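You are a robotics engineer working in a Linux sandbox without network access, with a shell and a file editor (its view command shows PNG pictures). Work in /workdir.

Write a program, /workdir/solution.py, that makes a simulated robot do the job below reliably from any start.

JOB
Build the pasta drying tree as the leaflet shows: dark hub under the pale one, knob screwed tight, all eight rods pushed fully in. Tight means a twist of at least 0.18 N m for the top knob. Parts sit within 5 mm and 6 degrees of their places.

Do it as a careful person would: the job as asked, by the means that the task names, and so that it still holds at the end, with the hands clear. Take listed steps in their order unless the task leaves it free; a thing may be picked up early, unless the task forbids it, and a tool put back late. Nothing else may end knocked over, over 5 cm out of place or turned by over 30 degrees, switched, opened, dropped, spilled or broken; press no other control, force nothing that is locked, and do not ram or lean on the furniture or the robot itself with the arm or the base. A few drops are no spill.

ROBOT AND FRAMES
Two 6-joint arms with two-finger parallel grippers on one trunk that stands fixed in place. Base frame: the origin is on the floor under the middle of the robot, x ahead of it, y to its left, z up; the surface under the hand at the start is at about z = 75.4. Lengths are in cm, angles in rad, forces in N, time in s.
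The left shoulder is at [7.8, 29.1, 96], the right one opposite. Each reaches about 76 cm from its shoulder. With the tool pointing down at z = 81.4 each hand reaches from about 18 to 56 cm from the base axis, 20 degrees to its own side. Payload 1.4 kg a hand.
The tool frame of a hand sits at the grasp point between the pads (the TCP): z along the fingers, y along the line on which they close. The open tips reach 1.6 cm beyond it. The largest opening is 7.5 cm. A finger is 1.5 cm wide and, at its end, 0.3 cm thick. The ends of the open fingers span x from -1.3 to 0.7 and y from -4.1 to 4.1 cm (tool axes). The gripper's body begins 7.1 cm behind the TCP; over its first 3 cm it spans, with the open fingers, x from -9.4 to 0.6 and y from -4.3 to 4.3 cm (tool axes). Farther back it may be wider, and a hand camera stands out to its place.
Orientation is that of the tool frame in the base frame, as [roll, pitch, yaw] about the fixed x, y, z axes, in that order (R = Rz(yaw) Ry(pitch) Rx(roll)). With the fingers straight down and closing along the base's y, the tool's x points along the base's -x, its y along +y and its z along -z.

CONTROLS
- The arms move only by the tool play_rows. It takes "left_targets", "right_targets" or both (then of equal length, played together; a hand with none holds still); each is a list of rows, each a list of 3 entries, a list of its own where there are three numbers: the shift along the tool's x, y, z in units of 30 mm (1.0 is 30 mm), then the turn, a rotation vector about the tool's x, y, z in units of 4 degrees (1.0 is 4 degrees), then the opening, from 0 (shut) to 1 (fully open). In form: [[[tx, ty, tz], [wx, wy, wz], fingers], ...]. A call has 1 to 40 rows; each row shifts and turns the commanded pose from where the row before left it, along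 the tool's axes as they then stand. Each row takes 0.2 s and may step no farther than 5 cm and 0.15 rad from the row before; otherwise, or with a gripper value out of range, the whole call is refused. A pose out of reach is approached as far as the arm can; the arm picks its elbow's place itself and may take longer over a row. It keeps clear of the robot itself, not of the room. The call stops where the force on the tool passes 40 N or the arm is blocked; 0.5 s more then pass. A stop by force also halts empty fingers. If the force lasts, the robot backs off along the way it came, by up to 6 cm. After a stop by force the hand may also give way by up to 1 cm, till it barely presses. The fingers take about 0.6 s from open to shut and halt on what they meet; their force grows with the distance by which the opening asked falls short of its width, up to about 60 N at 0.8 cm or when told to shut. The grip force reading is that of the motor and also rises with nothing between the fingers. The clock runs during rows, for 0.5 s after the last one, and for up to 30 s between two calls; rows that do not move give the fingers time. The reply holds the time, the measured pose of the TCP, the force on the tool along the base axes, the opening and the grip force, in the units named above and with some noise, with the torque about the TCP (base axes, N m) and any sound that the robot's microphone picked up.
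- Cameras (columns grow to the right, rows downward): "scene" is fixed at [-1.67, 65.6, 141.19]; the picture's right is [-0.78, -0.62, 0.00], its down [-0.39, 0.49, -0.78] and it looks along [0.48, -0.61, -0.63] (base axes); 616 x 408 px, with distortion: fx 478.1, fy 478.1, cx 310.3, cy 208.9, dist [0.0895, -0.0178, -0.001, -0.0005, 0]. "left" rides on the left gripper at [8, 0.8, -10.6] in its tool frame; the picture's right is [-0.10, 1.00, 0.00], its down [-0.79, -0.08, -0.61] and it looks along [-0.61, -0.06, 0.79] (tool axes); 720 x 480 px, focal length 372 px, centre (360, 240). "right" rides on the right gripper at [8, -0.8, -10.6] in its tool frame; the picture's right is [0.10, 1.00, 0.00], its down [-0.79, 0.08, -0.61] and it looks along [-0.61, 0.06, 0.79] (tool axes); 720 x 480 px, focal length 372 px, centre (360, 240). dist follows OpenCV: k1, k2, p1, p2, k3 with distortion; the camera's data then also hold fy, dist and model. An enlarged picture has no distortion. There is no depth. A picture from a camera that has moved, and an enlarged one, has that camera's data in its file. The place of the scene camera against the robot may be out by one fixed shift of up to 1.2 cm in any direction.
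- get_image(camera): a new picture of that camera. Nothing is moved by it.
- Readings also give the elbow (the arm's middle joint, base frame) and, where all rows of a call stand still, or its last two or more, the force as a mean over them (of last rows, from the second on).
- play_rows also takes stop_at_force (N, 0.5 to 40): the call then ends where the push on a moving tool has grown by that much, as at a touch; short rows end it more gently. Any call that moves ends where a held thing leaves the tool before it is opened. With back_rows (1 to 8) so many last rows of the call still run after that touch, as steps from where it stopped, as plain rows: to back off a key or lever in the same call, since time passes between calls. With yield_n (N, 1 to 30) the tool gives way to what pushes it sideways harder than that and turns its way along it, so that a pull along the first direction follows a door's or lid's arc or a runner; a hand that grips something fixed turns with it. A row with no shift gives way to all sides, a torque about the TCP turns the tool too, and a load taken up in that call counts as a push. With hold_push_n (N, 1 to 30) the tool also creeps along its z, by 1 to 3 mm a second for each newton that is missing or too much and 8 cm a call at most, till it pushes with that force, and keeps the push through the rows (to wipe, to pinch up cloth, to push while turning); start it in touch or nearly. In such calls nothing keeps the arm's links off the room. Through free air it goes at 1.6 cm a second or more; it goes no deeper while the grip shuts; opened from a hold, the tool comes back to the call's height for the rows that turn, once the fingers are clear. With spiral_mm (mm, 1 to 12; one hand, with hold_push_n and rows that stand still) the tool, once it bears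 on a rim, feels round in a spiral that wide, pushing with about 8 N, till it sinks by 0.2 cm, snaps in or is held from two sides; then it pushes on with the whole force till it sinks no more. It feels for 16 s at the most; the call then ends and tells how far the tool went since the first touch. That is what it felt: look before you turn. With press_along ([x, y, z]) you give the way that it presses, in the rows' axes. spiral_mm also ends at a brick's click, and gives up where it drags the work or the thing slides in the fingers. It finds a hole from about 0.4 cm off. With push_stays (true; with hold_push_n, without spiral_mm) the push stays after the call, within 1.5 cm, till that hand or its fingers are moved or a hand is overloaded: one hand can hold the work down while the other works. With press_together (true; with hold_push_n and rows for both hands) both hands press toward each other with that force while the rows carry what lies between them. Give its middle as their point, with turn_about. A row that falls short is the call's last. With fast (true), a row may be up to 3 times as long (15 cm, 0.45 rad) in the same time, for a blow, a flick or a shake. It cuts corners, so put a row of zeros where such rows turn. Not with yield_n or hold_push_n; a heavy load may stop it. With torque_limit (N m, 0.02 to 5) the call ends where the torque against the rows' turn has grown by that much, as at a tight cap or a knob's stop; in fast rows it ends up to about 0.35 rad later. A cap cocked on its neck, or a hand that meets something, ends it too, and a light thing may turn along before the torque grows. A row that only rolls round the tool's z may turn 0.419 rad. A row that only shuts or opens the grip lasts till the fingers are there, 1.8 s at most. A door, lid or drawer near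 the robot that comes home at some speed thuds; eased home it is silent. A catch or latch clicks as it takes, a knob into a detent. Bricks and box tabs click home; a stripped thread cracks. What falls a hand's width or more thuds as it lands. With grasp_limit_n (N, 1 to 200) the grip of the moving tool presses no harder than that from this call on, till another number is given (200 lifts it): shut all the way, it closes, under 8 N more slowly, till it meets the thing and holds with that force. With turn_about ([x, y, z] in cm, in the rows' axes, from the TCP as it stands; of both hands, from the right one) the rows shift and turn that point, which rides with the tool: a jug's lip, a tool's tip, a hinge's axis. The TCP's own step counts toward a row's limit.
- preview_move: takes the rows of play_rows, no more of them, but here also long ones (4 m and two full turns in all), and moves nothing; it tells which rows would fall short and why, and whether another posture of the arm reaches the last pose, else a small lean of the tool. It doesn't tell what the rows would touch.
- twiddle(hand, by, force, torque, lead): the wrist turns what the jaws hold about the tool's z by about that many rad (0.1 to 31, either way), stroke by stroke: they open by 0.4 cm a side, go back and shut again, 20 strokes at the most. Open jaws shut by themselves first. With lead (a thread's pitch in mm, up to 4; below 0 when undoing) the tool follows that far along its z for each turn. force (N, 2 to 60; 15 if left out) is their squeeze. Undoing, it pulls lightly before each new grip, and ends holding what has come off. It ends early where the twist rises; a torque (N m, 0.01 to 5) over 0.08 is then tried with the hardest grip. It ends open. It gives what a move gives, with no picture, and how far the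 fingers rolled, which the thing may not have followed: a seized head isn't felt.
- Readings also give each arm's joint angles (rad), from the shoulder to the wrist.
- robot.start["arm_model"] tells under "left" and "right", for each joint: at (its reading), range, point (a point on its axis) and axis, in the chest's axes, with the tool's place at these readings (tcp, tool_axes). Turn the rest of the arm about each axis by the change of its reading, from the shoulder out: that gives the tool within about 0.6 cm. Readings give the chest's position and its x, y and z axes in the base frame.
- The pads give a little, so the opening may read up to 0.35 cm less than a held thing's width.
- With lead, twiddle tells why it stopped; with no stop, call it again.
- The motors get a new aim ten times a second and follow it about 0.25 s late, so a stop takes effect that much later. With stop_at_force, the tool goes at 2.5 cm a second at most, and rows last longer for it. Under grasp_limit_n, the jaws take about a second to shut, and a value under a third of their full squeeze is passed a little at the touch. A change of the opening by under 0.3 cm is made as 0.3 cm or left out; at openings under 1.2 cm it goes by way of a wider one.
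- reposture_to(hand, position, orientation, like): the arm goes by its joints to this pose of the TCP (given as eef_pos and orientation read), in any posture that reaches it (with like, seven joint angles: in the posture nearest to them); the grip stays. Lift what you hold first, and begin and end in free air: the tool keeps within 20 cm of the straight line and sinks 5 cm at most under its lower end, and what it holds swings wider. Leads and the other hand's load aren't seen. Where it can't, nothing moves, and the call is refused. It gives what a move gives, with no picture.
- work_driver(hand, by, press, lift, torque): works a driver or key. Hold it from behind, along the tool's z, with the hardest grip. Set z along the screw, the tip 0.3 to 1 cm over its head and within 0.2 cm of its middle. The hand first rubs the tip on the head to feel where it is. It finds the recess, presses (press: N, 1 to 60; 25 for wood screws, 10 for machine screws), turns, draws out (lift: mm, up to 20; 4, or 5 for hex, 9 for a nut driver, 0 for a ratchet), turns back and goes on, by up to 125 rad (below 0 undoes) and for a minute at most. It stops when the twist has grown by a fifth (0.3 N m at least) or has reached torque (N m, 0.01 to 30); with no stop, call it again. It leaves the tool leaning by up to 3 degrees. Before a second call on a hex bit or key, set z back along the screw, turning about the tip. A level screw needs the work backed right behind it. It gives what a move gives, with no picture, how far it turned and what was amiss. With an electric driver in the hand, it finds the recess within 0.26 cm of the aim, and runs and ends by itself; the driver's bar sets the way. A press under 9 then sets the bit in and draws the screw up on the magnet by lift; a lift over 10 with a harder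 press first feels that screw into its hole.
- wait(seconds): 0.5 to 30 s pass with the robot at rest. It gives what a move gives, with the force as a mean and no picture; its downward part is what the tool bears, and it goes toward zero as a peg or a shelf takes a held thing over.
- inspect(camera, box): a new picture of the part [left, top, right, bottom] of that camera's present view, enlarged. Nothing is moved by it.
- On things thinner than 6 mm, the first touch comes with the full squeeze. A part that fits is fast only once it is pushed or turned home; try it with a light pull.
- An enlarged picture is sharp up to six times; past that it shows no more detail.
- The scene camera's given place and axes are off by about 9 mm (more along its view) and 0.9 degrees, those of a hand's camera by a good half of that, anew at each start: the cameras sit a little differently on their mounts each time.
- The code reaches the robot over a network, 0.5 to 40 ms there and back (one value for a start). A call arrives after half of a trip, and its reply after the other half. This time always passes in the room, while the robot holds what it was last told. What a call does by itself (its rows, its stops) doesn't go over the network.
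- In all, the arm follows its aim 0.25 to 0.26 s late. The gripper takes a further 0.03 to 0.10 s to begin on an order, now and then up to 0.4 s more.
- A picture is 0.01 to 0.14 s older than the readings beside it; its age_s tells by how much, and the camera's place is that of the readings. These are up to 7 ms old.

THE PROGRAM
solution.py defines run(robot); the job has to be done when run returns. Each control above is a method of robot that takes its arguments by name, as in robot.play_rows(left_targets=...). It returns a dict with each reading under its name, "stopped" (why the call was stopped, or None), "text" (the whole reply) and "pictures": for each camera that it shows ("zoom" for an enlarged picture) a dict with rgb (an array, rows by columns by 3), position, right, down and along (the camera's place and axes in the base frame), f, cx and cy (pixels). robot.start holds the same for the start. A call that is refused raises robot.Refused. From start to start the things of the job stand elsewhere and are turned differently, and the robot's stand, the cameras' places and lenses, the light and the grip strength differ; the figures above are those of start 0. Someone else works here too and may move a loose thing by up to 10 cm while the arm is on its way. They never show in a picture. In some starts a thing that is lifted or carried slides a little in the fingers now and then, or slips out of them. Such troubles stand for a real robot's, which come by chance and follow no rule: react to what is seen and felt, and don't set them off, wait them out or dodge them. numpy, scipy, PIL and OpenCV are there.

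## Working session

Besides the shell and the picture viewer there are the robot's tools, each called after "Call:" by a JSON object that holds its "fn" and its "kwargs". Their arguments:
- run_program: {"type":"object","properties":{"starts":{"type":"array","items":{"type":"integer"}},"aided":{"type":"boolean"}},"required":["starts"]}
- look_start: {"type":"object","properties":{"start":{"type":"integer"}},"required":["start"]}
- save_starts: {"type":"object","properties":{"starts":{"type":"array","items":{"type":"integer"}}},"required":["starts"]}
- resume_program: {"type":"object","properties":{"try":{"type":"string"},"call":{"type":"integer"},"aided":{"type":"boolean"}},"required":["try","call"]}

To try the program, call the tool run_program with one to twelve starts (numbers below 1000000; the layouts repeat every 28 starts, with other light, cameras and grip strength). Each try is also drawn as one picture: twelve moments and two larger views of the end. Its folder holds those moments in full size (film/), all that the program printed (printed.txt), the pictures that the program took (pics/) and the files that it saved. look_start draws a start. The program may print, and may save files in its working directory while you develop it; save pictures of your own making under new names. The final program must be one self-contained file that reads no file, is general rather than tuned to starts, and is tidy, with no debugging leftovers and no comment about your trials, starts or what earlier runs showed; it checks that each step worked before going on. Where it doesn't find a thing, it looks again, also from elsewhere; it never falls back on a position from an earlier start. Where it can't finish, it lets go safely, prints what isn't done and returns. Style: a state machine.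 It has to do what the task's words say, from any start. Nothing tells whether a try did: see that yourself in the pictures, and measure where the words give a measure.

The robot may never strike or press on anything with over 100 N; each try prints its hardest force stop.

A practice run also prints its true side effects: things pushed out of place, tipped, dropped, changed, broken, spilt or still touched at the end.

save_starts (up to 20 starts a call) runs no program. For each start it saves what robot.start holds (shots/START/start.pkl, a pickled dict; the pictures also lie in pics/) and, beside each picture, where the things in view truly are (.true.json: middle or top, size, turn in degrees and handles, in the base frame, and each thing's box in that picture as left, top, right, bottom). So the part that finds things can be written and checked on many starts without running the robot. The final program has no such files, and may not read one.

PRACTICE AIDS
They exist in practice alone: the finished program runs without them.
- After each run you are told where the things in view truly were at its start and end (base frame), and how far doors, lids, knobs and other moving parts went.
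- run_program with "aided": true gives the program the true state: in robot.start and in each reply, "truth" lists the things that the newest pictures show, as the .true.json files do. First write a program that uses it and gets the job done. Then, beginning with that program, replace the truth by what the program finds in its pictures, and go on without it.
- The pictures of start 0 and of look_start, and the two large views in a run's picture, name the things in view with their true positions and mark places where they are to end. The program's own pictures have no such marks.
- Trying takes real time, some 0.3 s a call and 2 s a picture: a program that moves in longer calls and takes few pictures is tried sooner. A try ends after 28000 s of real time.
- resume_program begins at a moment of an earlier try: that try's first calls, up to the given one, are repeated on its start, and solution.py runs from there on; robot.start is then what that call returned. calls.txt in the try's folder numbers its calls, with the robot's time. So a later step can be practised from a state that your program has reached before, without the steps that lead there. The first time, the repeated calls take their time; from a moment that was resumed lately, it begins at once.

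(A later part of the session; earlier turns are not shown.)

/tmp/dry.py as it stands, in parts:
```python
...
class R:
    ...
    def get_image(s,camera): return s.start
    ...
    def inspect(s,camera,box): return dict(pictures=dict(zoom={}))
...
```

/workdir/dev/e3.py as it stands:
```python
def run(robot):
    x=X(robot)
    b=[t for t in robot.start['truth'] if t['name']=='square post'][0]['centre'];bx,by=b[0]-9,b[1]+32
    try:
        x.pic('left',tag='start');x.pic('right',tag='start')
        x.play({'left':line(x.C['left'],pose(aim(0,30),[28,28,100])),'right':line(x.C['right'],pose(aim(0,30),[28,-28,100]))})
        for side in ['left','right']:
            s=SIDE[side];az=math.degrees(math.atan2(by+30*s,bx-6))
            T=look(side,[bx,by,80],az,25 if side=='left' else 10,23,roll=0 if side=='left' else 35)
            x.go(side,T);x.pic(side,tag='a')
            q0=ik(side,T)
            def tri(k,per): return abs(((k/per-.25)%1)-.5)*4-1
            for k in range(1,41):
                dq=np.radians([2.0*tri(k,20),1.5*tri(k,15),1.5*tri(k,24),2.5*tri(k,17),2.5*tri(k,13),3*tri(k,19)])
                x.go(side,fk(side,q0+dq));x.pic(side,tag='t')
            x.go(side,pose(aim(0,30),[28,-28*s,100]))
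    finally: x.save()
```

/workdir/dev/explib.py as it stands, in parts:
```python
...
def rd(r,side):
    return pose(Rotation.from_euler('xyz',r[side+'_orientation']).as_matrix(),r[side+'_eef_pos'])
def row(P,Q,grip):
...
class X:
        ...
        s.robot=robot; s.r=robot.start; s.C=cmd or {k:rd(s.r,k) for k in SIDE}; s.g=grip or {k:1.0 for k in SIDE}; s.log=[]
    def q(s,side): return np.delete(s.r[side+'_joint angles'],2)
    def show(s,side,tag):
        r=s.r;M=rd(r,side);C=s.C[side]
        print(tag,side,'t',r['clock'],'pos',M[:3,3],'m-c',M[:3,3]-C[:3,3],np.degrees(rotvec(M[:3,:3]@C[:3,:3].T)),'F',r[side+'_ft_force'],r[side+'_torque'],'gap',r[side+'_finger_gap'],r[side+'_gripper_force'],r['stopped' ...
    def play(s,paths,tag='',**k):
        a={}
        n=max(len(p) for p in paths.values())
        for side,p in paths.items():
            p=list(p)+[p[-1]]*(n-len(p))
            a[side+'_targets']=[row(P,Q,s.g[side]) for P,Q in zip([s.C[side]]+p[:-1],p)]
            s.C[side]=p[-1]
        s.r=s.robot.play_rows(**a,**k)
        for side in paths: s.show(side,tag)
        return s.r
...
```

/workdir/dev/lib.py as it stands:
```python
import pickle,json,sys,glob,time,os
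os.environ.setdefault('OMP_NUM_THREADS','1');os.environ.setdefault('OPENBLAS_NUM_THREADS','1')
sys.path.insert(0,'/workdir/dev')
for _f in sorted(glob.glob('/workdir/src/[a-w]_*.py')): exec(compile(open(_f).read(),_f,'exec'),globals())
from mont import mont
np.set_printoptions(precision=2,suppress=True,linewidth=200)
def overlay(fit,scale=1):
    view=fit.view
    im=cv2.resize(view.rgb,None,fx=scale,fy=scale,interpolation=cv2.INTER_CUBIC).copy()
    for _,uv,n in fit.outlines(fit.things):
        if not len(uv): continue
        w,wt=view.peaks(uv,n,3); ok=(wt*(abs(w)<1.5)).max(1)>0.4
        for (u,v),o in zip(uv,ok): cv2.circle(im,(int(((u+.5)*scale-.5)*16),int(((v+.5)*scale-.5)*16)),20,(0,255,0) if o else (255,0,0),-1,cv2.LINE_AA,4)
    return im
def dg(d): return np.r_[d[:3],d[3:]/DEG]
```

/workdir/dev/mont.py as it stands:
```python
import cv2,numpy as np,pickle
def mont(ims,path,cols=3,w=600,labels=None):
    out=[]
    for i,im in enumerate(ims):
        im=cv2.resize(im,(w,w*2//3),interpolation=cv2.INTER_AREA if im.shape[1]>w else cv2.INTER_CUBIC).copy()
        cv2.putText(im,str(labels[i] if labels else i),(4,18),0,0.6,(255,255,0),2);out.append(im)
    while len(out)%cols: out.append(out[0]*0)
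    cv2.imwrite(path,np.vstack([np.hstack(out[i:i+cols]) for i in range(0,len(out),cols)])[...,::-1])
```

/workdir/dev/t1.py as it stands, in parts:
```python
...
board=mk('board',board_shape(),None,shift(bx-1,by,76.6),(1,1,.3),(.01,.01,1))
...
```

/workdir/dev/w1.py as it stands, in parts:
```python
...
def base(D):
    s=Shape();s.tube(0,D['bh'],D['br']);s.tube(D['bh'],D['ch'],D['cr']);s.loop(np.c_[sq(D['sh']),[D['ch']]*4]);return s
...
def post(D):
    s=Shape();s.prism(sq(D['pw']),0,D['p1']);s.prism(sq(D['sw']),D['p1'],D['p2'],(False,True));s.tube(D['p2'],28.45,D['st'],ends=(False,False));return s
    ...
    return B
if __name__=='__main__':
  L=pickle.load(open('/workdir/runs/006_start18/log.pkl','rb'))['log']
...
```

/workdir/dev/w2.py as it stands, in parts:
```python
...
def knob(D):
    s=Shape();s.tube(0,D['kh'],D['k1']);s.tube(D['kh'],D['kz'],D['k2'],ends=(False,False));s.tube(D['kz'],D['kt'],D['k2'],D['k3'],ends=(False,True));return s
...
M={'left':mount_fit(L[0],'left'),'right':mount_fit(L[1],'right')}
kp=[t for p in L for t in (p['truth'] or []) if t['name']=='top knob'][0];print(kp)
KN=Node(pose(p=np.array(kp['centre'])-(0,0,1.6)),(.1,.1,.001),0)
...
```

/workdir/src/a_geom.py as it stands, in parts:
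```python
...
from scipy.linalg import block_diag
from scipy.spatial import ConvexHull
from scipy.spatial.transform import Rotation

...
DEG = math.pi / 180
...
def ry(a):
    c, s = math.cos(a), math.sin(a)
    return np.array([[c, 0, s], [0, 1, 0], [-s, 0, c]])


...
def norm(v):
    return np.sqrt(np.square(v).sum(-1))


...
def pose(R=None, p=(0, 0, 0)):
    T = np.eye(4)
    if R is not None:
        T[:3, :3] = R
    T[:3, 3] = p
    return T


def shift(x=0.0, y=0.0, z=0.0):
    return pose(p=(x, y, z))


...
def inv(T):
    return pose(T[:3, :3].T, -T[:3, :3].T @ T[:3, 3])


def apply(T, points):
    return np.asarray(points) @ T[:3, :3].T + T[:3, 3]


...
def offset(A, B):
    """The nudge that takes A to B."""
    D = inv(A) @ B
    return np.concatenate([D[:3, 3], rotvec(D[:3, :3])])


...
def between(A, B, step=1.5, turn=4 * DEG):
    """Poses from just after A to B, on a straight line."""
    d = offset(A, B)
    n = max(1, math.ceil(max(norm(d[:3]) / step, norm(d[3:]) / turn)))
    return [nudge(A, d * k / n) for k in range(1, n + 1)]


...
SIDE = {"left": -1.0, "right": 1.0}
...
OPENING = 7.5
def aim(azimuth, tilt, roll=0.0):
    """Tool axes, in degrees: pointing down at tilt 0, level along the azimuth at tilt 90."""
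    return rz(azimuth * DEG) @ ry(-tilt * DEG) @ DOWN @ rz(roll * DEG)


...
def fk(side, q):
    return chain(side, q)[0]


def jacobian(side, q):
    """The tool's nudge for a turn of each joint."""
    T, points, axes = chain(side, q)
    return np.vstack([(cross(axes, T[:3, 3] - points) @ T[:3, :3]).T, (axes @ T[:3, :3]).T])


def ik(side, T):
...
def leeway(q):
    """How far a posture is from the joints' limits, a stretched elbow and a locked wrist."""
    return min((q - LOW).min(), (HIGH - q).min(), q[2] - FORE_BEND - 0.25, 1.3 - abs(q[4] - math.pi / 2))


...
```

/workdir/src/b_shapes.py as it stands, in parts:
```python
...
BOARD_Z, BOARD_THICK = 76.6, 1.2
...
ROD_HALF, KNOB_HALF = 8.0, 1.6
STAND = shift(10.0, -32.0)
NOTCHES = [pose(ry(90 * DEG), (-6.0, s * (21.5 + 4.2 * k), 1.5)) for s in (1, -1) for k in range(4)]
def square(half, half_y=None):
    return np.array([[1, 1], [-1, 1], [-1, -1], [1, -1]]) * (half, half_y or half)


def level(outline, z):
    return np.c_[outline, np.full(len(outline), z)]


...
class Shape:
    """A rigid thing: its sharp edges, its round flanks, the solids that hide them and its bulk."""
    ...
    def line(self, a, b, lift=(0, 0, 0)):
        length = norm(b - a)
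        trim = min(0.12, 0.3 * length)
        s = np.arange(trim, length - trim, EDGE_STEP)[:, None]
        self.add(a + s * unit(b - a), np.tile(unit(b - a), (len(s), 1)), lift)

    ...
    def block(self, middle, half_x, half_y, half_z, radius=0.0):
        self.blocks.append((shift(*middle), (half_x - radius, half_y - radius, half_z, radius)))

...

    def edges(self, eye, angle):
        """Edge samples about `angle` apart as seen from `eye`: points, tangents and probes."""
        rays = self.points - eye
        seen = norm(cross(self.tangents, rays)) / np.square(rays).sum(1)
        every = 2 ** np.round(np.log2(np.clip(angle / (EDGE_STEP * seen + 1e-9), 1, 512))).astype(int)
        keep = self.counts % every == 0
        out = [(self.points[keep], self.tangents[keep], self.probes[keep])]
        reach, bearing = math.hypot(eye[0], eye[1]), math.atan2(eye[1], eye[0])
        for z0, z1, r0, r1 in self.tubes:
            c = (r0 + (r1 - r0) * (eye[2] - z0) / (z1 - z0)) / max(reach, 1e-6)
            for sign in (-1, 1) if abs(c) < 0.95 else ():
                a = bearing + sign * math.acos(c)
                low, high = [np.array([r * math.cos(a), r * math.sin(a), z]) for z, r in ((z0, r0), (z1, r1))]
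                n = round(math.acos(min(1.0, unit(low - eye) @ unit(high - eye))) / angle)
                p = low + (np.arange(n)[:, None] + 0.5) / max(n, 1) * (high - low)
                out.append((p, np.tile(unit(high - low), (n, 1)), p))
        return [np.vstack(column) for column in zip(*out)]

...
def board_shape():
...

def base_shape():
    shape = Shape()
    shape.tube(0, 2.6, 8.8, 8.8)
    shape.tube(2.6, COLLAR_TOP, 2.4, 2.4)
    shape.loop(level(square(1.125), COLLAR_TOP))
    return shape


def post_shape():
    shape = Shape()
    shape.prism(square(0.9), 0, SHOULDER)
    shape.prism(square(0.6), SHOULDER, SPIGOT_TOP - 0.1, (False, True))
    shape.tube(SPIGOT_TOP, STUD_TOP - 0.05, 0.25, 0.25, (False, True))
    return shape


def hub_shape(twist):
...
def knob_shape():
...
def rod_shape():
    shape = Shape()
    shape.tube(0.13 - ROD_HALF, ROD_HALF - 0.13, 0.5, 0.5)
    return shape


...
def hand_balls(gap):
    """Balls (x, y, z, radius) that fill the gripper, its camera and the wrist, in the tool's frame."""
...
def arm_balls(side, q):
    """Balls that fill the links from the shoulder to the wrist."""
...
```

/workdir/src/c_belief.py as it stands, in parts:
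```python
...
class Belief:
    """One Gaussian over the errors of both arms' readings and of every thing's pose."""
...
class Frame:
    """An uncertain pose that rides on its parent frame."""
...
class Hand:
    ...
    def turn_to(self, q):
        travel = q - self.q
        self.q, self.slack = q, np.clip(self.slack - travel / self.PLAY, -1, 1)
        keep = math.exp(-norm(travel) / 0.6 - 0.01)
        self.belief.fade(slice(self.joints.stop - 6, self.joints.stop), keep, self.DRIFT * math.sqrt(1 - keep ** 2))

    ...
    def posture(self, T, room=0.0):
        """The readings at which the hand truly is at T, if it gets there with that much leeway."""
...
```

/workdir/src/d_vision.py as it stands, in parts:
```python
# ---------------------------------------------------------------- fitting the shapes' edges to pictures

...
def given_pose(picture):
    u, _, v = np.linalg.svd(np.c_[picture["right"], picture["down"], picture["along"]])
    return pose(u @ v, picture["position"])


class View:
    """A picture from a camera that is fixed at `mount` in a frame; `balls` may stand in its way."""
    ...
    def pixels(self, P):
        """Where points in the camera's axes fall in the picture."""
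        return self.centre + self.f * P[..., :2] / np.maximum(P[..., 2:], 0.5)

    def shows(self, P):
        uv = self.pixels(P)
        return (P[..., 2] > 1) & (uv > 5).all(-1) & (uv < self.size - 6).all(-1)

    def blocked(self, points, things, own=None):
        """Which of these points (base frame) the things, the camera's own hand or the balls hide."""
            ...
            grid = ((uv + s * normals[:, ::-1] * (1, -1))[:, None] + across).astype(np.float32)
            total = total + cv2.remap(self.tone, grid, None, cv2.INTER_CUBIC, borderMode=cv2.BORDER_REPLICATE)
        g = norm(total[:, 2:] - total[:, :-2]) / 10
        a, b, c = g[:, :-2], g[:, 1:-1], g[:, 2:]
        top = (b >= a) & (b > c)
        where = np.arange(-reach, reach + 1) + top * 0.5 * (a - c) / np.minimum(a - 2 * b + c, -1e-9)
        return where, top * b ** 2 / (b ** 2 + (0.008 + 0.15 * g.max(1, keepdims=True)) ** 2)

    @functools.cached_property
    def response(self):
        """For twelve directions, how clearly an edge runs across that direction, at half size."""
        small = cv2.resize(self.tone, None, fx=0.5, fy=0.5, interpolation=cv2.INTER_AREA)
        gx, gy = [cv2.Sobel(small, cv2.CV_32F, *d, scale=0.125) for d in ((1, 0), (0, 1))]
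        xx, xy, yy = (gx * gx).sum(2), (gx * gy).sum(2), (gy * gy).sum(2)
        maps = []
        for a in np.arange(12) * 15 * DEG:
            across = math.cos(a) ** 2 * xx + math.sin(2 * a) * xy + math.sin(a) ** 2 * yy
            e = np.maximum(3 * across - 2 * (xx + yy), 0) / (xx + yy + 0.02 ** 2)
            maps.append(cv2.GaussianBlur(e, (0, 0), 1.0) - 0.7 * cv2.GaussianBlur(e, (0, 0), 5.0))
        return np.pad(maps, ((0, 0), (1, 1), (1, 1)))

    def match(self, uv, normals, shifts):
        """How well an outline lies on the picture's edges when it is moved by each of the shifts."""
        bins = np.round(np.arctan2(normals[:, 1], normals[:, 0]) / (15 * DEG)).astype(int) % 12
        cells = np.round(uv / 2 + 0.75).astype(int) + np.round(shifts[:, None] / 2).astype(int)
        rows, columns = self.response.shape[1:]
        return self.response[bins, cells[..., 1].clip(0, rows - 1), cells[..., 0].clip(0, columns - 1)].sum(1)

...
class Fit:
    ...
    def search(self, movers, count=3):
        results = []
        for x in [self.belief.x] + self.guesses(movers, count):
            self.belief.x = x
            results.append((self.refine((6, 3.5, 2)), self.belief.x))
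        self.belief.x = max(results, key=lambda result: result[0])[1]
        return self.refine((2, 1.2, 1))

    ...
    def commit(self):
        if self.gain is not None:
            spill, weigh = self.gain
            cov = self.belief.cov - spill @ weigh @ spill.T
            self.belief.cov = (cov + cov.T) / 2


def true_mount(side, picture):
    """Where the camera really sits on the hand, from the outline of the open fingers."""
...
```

```bash
cd /workdir
python3 - <<'E'
import re
p='/workdir/src/a_geom.py';s=open(p).read()
s=s.replace("from scipy.spatial import ConvexHull\n","from scipy.sparse.csgraph import dijkstra\nfrom scipy.spatial import ConvexHull\n")
open(p,'w').write(s)
p='/workdir/src/b_shapes.py';s=open(p).read()
s=s.replace('''    def edges(self, eye, angle):''','''    @functools.cached_property
    def balls(self):
        """Balls (x, y, z, radius) that fill the bulk."""
        balls = []
        for T, (x, y, z, radius) in self.blocks:
            halves = np.array([x + radius, y + radius, z])
            r = halves.min()
            rows = [np.linspace(r - h, h - r, 1 + math.ceil(1.5 * (h - r) / r)) for h in halves]
            balls.append(level(apply(T, list(itertools.product(*rows))), r))
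        return np.vstack(balls)

    def edges(self, eye, angle):''')
s=s.replace('''def base_shape():''','''def surroundings_shape():
    """The table and the leaflet that leans behind the board, in the board's frame."""
    shape = Shape()
    shape.block((0, 0, -BOARD_THICK - 10), 200, 200, 10)
    shape.blocks.append((shift(26.6, 0, 12.0) @ pose(ry(LEAFLET_LEAN)), (0.3, 21.2, 14.6, 0.0)))
    return shape


def base_shape():''')
s=s.replace("STAND = shift","LEAFLET_LEAN = 24 * DEG\nSTAND = shift")
open(p,'w').write(s)
E
cat > src/e_plan.py <<'E'
# ---------------------------------------------------------------- keeping clear

LEVERS = np.array([45.0, 45.0, 35.0, 24.0, 19.0, 12.0])


def placed(T, balls):
    return np.c_[apply(T, balls[:, :3]), balls[:, 3]]


class Room:
    """The bulk of some (shape, pose) pairs and of some balls."""

    def __init__(self, shapes, balls=()):
        blocks = [(inv(T @ place)[:3], size) for shape, T in shapes for place, size in shape.blocks]
        self.into, self.sizes = [np.array(column) for column in zip(*blocks)]
        self.balls = np.reshape(balls, (-1, 4))

    def clearance(self, balls):
        P = np.abs(self.into[:, :, :3] @ balls[:, :3].T + self.into[:, :, 3:]) - self.sizes[:, :3, None]
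        flat = np.hypot(np.maximum(P[:, 0], 0), np.maximum(P[:, 1], 0)) + np.minimum(P[:, :2].max(1), 0)
        flat -= self.sizes[:, 3:]
        apart = np.hypot(np.maximum(flat, 0), np.maximum(P[:, 2], 0)) + np.minimum(np.maximum(flat, P[:, 2]), 0)
        least = (apart - balls[:, 3]).min()
        if len(self.balls):
            a, b = balls[:, :3], self.balls[:, :3]
            apart = np.sqrt(np.abs(np.square(a).sum(1)[:, None] + np.square(b).sum(1) - 2 * a @ b.T))
            least = min(least, (apart - balls[:, 3:] - self.balls[:, 3]).min())
        return least


def travel(a, b):
    return norm((a - b) * LEVERS)


def route(start, goal, rest, clearance, margin, rng):
    """Postures from start to goal between which the clearance keeps the margin, or None."""
    ends = [(q, clearance(q) - 0.15) for q in (start, goal)]

    def spare(q):
        if leeway(q) < min(0.03, leeway(start), leeway(goal)) - 0.001:
            return -1.0
        return clearance(q) - min([margin] + [c + 0.12 * travel(q, end) for end, c in ends])

    def passable(a, b):
        t, length = 0.0, travel(a, b)
        while t < length:
            room = spare(a + (b - a) * t / length)
            if room < 0:
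                return False
            t += max(0.8, 0.6 * room)
        return True

    nodes, checked = [start, goal], {}
    for attempt in range(10):
        points = np.array(nodes)
        costs = travel(points[:, None], points) + 3.0
        while True:
            for (i, j), fine in checked.items():
                costs[i, j] = costs[j, i] = costs[i, j] if fine else np.inf
            distances, before = dijkstra(costs, indices=1, return_predecessors=True)
            if np.isinf(distances[0]):
                break
            path = [0]
            while path[-1] != 1:
                path.append(before[path[-1]])
            for i, j in zip(path, path[1:]):
                if (i, j) not in checked:
                    checked[i, j] = passable(nodes[i], nodes[j])
                if not checked[i, j]:
                    break
            else:
                return [nodes[i] for i in path]
        for _ in range(24):
            q = rng.dirichlet((0.5, 0.5, 0.3)) @ (start, goal, rest) + rng.normal(size=6) * (4 + 1.5 * attempt) / LEVERS
            if spare(q) > 0.3:
                nodes.append(q)
    return None


E
cat > src/f_arm.py <<'E'
# ---------------------------------------------------------------- driving the arms

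FRICTION = np.array([0.17, 0.33, 0.25, 0.25, 0.27, 0.2]) * DEG


class Trouble(Exception):
    """A step did not work."""


def read_posture(reply, side):
    """The joint angles, sharpened by the finer reading of the tool's pose."""
    q = np.delete(reply[side + "_joint angles"], 2)
    T = pose(Rotation.from_euler("xyz", reply[side + "_orientation"]).as_matrix(), reply[side + "_eef_pos"])
    trust = np.array([0.04, 0.04, 0.04, 0.8, 0.8, 0.8])
    J = jacobian(side, q) * trust[:, None]
    return q + np.linalg.solve(J.T @ J + np.eye(6), J.T @ (trust * offset(fk(side, q), T)))


class Arm(Hand):
    """One arm: what it was last told, how far its joints trail that, and what it holds."""

    def __init__(self, rig, side):
        super().__init__(rig.belief, side, read_posture(rig.reply, side))
        self.rig, self.aimed, self.opening, self.held = rig, self.q.copy(), 1.0, None
        self.trail, self.way = np.array([-FRICTION, FRICTION]), np.zeros(6)
        self.mount = true_mount(side, rig.reply["pictures"][side])
        self.rest = ik(side, pose(aim(0, 25), (27, -31 * SIDE[side], 101)))

    def reading(self, name):
        return np.array(self.rig.reply[f"{self.side}_{name}"])

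    def balls(self, q, gap=None, T=None):
        T = self.at(q) if T is None else T
        return np.vstack([placed(T, hand_balls(round(self.gap if gap is None else gap, 1))), arm_balls(self.side, q)])

    def rows(self, postures):
        rows = []
        for q in postures:
            d = offset(fk(self.side, self.aimed), fk(self.side, q))
            rows.append([(d[:3] / 3).tolist(), (d[3:] / (4 * DEG)).tolist(), self.opening])
            self.aimed = q
        return rows

    def play(self, postures, **options):
        """Commands these postures, one a row; returns why the robot stopped early, if it did."""
        for i in range(0, len(postures), 40):
            stopped = self.rig.call("play_rows", **{self.side + "_targets": self.rows(postures[i:i + 40])}, **options)
            if stopped:
                self.aimed, self.way = self.q.copy(), np.zeros(6)
                return stopped
        return None

    def led(self, postures):
        """Commands that lead each joint by as much as friction makes it trail."""
        lead, last, commands = self.aimed - self.q, self.q, []
        for q in postures:
            way = np.sign(q - last) * (np.abs(q - last) * LEVERS > 0.025)
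            turned = (way != 0) & (way != self.way)
            lead = np.where(turned, np.where(way > 0, self.trail[1], self.trail[0]), lead)
            last, self.way = np.where(way != 0, q, last), np.where(way != 0, way, self.way)
            commands.append(last + lead.clip(self.trail[0] - FRICTION, self.trail[1] + FRICTION))
        return commands

    def follow(self, postures, free=True):
        before = self.q
        stopped = self.play(self.led(postures))
        if stopped:
            raise Trouble(f"the {self.side} arm was stopped: {stopped}")
        for joint in np.flatnonzero((self.q - before) * self.way > 0.15 * DEG) if free else ():
            edge = int(self.way[joint] > 0), joint
            self.trail[edge] += 0.5 * np.clip(self.aimed[joint] - self.q[joint] - self.trail[edge], -0.01, 0.01)

    def paced(self, corners):
        """Rows along straight lines between postures, slow at both ends."""
        rows = [corners[0]]
        for a, b in zip(corners, corners[1:]):
            t, length = 0.0, travel(a, b)
            while t < length:
                speed = np.abs(jacobian(self.side, rows[-1]) @ (b - a) / length)
                step = min(3.6 / norm(speed[:3]), 0.115 / (norm(speed[3:]) + 1e-9), 6.0)
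                t = min(length, t + min(step, 1.5 + 0.6 * t, 0.7 + 0.5 * (length - t)))
                rows.append(a + (b - a) * t / length)
        return rows[1:] or corners[-1:]

    def postures(self, poses):
        postures = [self.posture(T) for T in poses]
        if any(q is None for q in postures):
            raise Trouble(f"a place is out of the {self.side} arm's reach")
        return postures

    def slide(self, T, step=1.2, free=True):
        """Goes to T in a straight line."""
        self.follow(self.postures(between(self.T, T, step)), free)

    def settle(self, T, point=(0, 0, 0), within=0.06):
        """Corrects the hand till that point of it is where T has it."""
        for _ in range(5):
            if norm(apply(self.T, point) - apply(T, point)) < within and norm(offset(self.T, T)[3:]) < 0.5 * DEG:
                return
            self.slide(T)

    def go(self, goal, margin=2.0):
        """Goes to a posture by a way that keeps clear of everything."""
        room, held = self.rig.room(self), self.held

        def clearance(q):
            T = self.at(q)
            load = [placed(T @ held.local, held.shape.balls)] if held else []
            return room.clearance(np.vstack([self.balls(q, T=T)] + load))

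        corners = route(self.q, goal, self.rest, clearance, margin, self.rig.rng)
        if corners is None:
            raise Trouble(f"no clear way for the {self.side} arm")
        self.follow(self.paced(corners))

    def open_to(self, gap):
        self.opening = min(1.0, gap / OPENING)
        self.play([self.aimed])

    def shut(self, newtons=200):
        self.opening = 0.0
        self.play([self.aimed], grasp_limit_n=newtons)


class Rig:
    """The robot with its cameras, and the things that it knows of."""

    def __init__(self, robot):
        self.robot, self.reply, self.belief = robot, robot.start, Belief()
        self.rng = np.random.default_rng(1)
        self.arms = [Arm(self, side) for side in SIDE]
        self.left, self.right = self.arms
        self.tripod = Frame(self.belief, "scene camera")
        self.tripod.put(None, given_pose(robot.start["pictures"]["scene"]), 1.0, 0.7)
        self.surroundings = surroundings_shape()
        self.board = Frame(self.belief, "board", board_shape())
        self.base = Frame(self.belief, "base", base_shape(), "marble")
        self.post = Frame(self.belief, "post", post_shape(), "pale")
        self.hubs = [Frame(self.belief, "dark hub", hub_shape(0), "dark"),
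                     Frame(self.belief, "pale hub", hub_shape(45 * DEG), "pale")]
        self.knob = Frame(self.belief, "knob", knob_shape(), "dark")
        self.rods = [Frame(self.belief, f"rod {k + 1}", rod_shape(), "pale") for k in range(8)]

    @property
    def things(self):
        return [t for t in (self.board, self.base, self.post, *self.hubs, self.knob, *self.rods) if t.known]

    def other(self, arm):
        return self.left if arm is self.right else self.right

    def call(self, control, **arguments):
        try:
            self.reply = getattr(self.robot, control)(**arguments)
        except self.robot.Refused as refusal:
            raise Trouble(f"the robot refused: {refusal}")
        for arm in self.arms:
            arm.turn_to(read_posture(self.reply, arm.side))
            arm.gap = float(arm.reading("finger_gap"))
        return self.reply["stopped"]

    def room(self, arm, but=(), alone=False):
        """What the arm has to keep clear of; `alone` leaves the other arm out."""
        other = self.other(arm)
        shapes = [(t.shape, t.T) for t in self.things if t is not arm.held and t not in but]
        return Room(shapes + [(self.surroundings, self.board.T)], () if alone else other.balls(other.q))

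    def view(self, arm, picture=None, around=None):
        """A picture from an arm's camera or (None) the scene's, enlarged around some points if given."""
        name = arm.side if arm else "scene"
        frame, mount = (arm, arm.mount) if arm else (self.tripod, np.eye(4))
        if picture is None and around is not None:
            first = self.robot.start["pictures"][name]
            P, size = apply(inv(frame.T @ mount), around), np.array(first["rgb"].shape[1::-1])
            uv = ((first["cx"], first["cy"]) + first["f"] * P[:, :2] / np.maximum(P[:, 2:], 1)).clip(0, size)
            half = size * np.clip(((np.ptp(uv, axis=0) + 30) / size).max(), 0.25, 1) / 2
            middle = ((uv.min(0) + uv.max(0)) / 2).clip(half, size - half)
            picture = self.robot.inspect(camera=name, box=[*map(float, middle - half), *map(float, middle + half)])
            picture = picture["pictures"]["zoom"]
        elif picture is None:
            picture = self.robot.get_image(camera=name)["pictures"][name]
        return View(picture, frame, mount, np.vstack([a.balls(a.q) for a in self.arms if a is not arm]))


E
cat > dev/t2.py <<'E'
from lib import *
# colour statistics with truth-seeded fits
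class R: pass
def truth(n):
    d={}
    for f in glob.glob(f'/workdir/shots/{n}/pics/*.true.json'):
        for t in json.load(open(f))['things']: d[t['name']]=t
    return d
def rig_of(n):
    r=R();r.start=pickle.load(open(f'/workdir/shots/{n}/start.pkl','rb'));return Rig(r)
if __name__=='__main__':
  st={};ims=[]
  for n in range(0,28):
    g=rig_of(n);tr=truth(n);p=tr['square post']['centre'];bx,by=p[0]-9,p[1]+32
    g.board.put(None,shift(bx-1,by,76.6),(1,1,.3),(.01,.01,1));g.base.put(g.board,shift(1),.05,.1);g.post.put(g.board,STAND,.05,.3)
    for h,y in zip(g.hubs,(23,32.5)): h.put(g.board,shift(10,y,1.4),.05,.1)
    for r,N in zip(g.rods,NOTCHES): r.put(g.board,N,.05,.1)
    k=tr['top knob'];g.knob.put(g.board,shift(*(np.array(k['centre'])-(bx-1,by,76.6))),.05,.1)
    out=[]
    for a in (g.left,g.right,None):
        v=g.view(a,g.robot.start['pictures'][a.side if a else 'scene']);f=Fit(g.belief,v,g.things);f.search(g.things);f.commit();out.append(round(sum(f.found.values())/sum(f.sought.values()),2))
        def col(P,skip):
            P=P[v.shows(apply(inv(v.T),P))]
            if not len(P): return None
            P=P[~v.blocked(P,[t for t in g.things if t is not skip])];uv=v.pixels(apply(inv(v.T),P)).round().astype(int)
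            return np.median(v.tone[uv[:,1],uv[:,0]],0) if len(P)>8 else None
        rg=np.random.default_rng(0)
        b=col(apply(g.board.T,rg.uniform((-14,-36,.05),(14,36,.05),(500,3))),None)
        st.setdefault('board',[]).append(b)
        for name,t,P in [('base',g.base,rg.uniform((-6,-6,2.7),(6,6,2.7),(60,3))),('dark',g.hubs[0],rg.uniform(-1,1,(60,3))*(2.2,2.2,1.2)),('pale',g.hubs[1],rg.uniform(-1,1,(60,3))*(2.2,2.2,1.2)),('knob',g.knob,rg.uniform(-1,1,(60,3))),('rod',g.rods[1],rg.uniform(-1,1,(60,3))*(.1,.1,7)),('post',g.post,rg.uniform((-.3,-.3,4),(.3,.3,20),(60,3))),('table',g.board,rg.uniform((17,-36,-1.2),(20,36,-1.2),(60,3)))]:
            c=col(apply(t.T,P),t)
            if c is not None: st.setdefault(name,[]).append(c-b)
        if a: c=np.median(v.tone[330:400,150:220].reshape(-1,3),0);st.setdefault('finger',[]).append(c-b)
    print(n,out,end='; ')
  print()
  for k,v in st.items(): print(k,len(v),np.percentile(v,[0,5,50,95,100],axis=0).T.tolist().__repr__() if 0 else np.percentile(v,[0,5,50,95,100],axis=0).T.ravel())
E
cd dev; time python3 t2.py
```

```text
0 [np.float32(0.89), np.float32(0.88), np.float32(0.88)]; 1 [np.float32(0.87), np.float32(0.88), np.float32(0.88)]; 2 [np.float32(0.9), np.float32(0.88), np.float32(0.86)]; 3 [np.float32(0.9), np.float32(0.9), np.float32(0.85)]; 4 [np.float32(0.91), np.float32(0.93), np.float32(0.88)]; 5 [np.float32(0.9), np.float32(0.9), np.float32(0.9)]; 6 [np.float32(0.9), np.float32(0.89), np.float32(0.86)]; 7 [np.float32(0.9), np.float32(0.92), np.float32(0.84)]; 8 [np.float32(0.9), np.float32(0.93), np.float32(0.84)]; 9 [np.float32(0.9), np.float32(0.92), np.float32(0.87)]; 10 [np.float32(0.91), np.float32(0.82), np.float32(0.89)]; 11 [np.float32(0.92), np.float32(0.91), np.float32(0.87)]; 12 [np.float32(0.89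), np.float32(0.91), np.float32(0.86)]; 13 [np.float32(0.91), np.float32(0.9), np.float32(0.85)]; 14 [np.float32(0.93), np.float32(0.92), np.float32(0.88)]; 15 [np.float32(0.89), np.float32(0.9), np.float32(0.86)]; 16 [np.float32(0.87), np.float32(0.9), np.float32(0.84)]; 17 [np.float32(0.92), np.float32(0.77), np.float32(0.84)]; 18 [np.float32(0.9), np.float32(0.88), np.float32(0.87)]; 19 [np.float32(0.91), np.float32(0.86), np.float32(0.84)]; 20 [np.float32(0.9), np.float32(0.94), np.float32(0.86)]; 21 [np.float32(0.89), np.float32(0.92), np.float32(0.91)]; 22 [np.float32(0.91), np.float32(0.85), np.float32(0.86)]; 23 [np.float32(0.9), np.float32(0.87), np.float32(0.87)]; 24 [np.float32(0.85), np.float32(0.74), np.float32(0.85)]; 25 [np.float32(0.91), np.float32(0.85), np.float32(0.82)]; 26 [np.float32(0.88), np.float32(0.9), np.float32(0.86)]; 27 [np.float32(0.86), np.float32(0.88), np.float32(0.88)]; 
board 84 [ 4.46  4.56  4.79  5.01  5.14 -0.34 -0.24 -0.17 -0.12 -0.08  0.01  0.02  0.04  0.05  0.06]
base 71 [ 0.13  0.31  0.42  0.52  0.62  0.14  0.16  0.21  0.24  0.25 -0.04 -0.03 -0.02 -0.02 -0.01]
knob 56 [-0.81 -0.77 -0.6  -0.25 -0.02  0.13  0.28  0.38  0.45  0.49 -0.08 -0.08 -0.07 -0.05 -0.03]
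rod 62 [-0.53 -0.18  0.06  0.15  0.18  0.32  0.42  0.55  0.59  0.6  -0.01 -0.01  0.01  0.03  0.03]
post 43 [-0.62 -0.32 -0.17  0.33  0.4   0.24  0.52  0.58  0.62  0.64 -0.02  0.01  0.02  0.03  0.04]
table 78 [-0.01  0.02  0.08  0.21  0.31  0.24  0.35  0.47  0.52  0.52 -0.03 -0.02 -0.01 -0.01 -0.  ]
finger 56 [-0.9  -0.85 -0.71 -0.49 -0.41  0.19  0.2   0.22  0.27  0.3  -0.03 -0.03 -0.03 -0.02 -0.02]
dark 56 [-0.93 -0.68 -0.54 -0.36 -0.23  0.22  0.27  0.44  0.48  0.48 -0.08 -0.08 -0.07 -0.06 -0.05]
pale 59 [-0.64 -0.25  0.04  0.17  0.18  0.18  0.47  0.55  0.57  0.6  -0.03  0.01  0.02  0.03  0.04]
real	1m22.862s
user	1m19.165s
sys	0m1.889s
```

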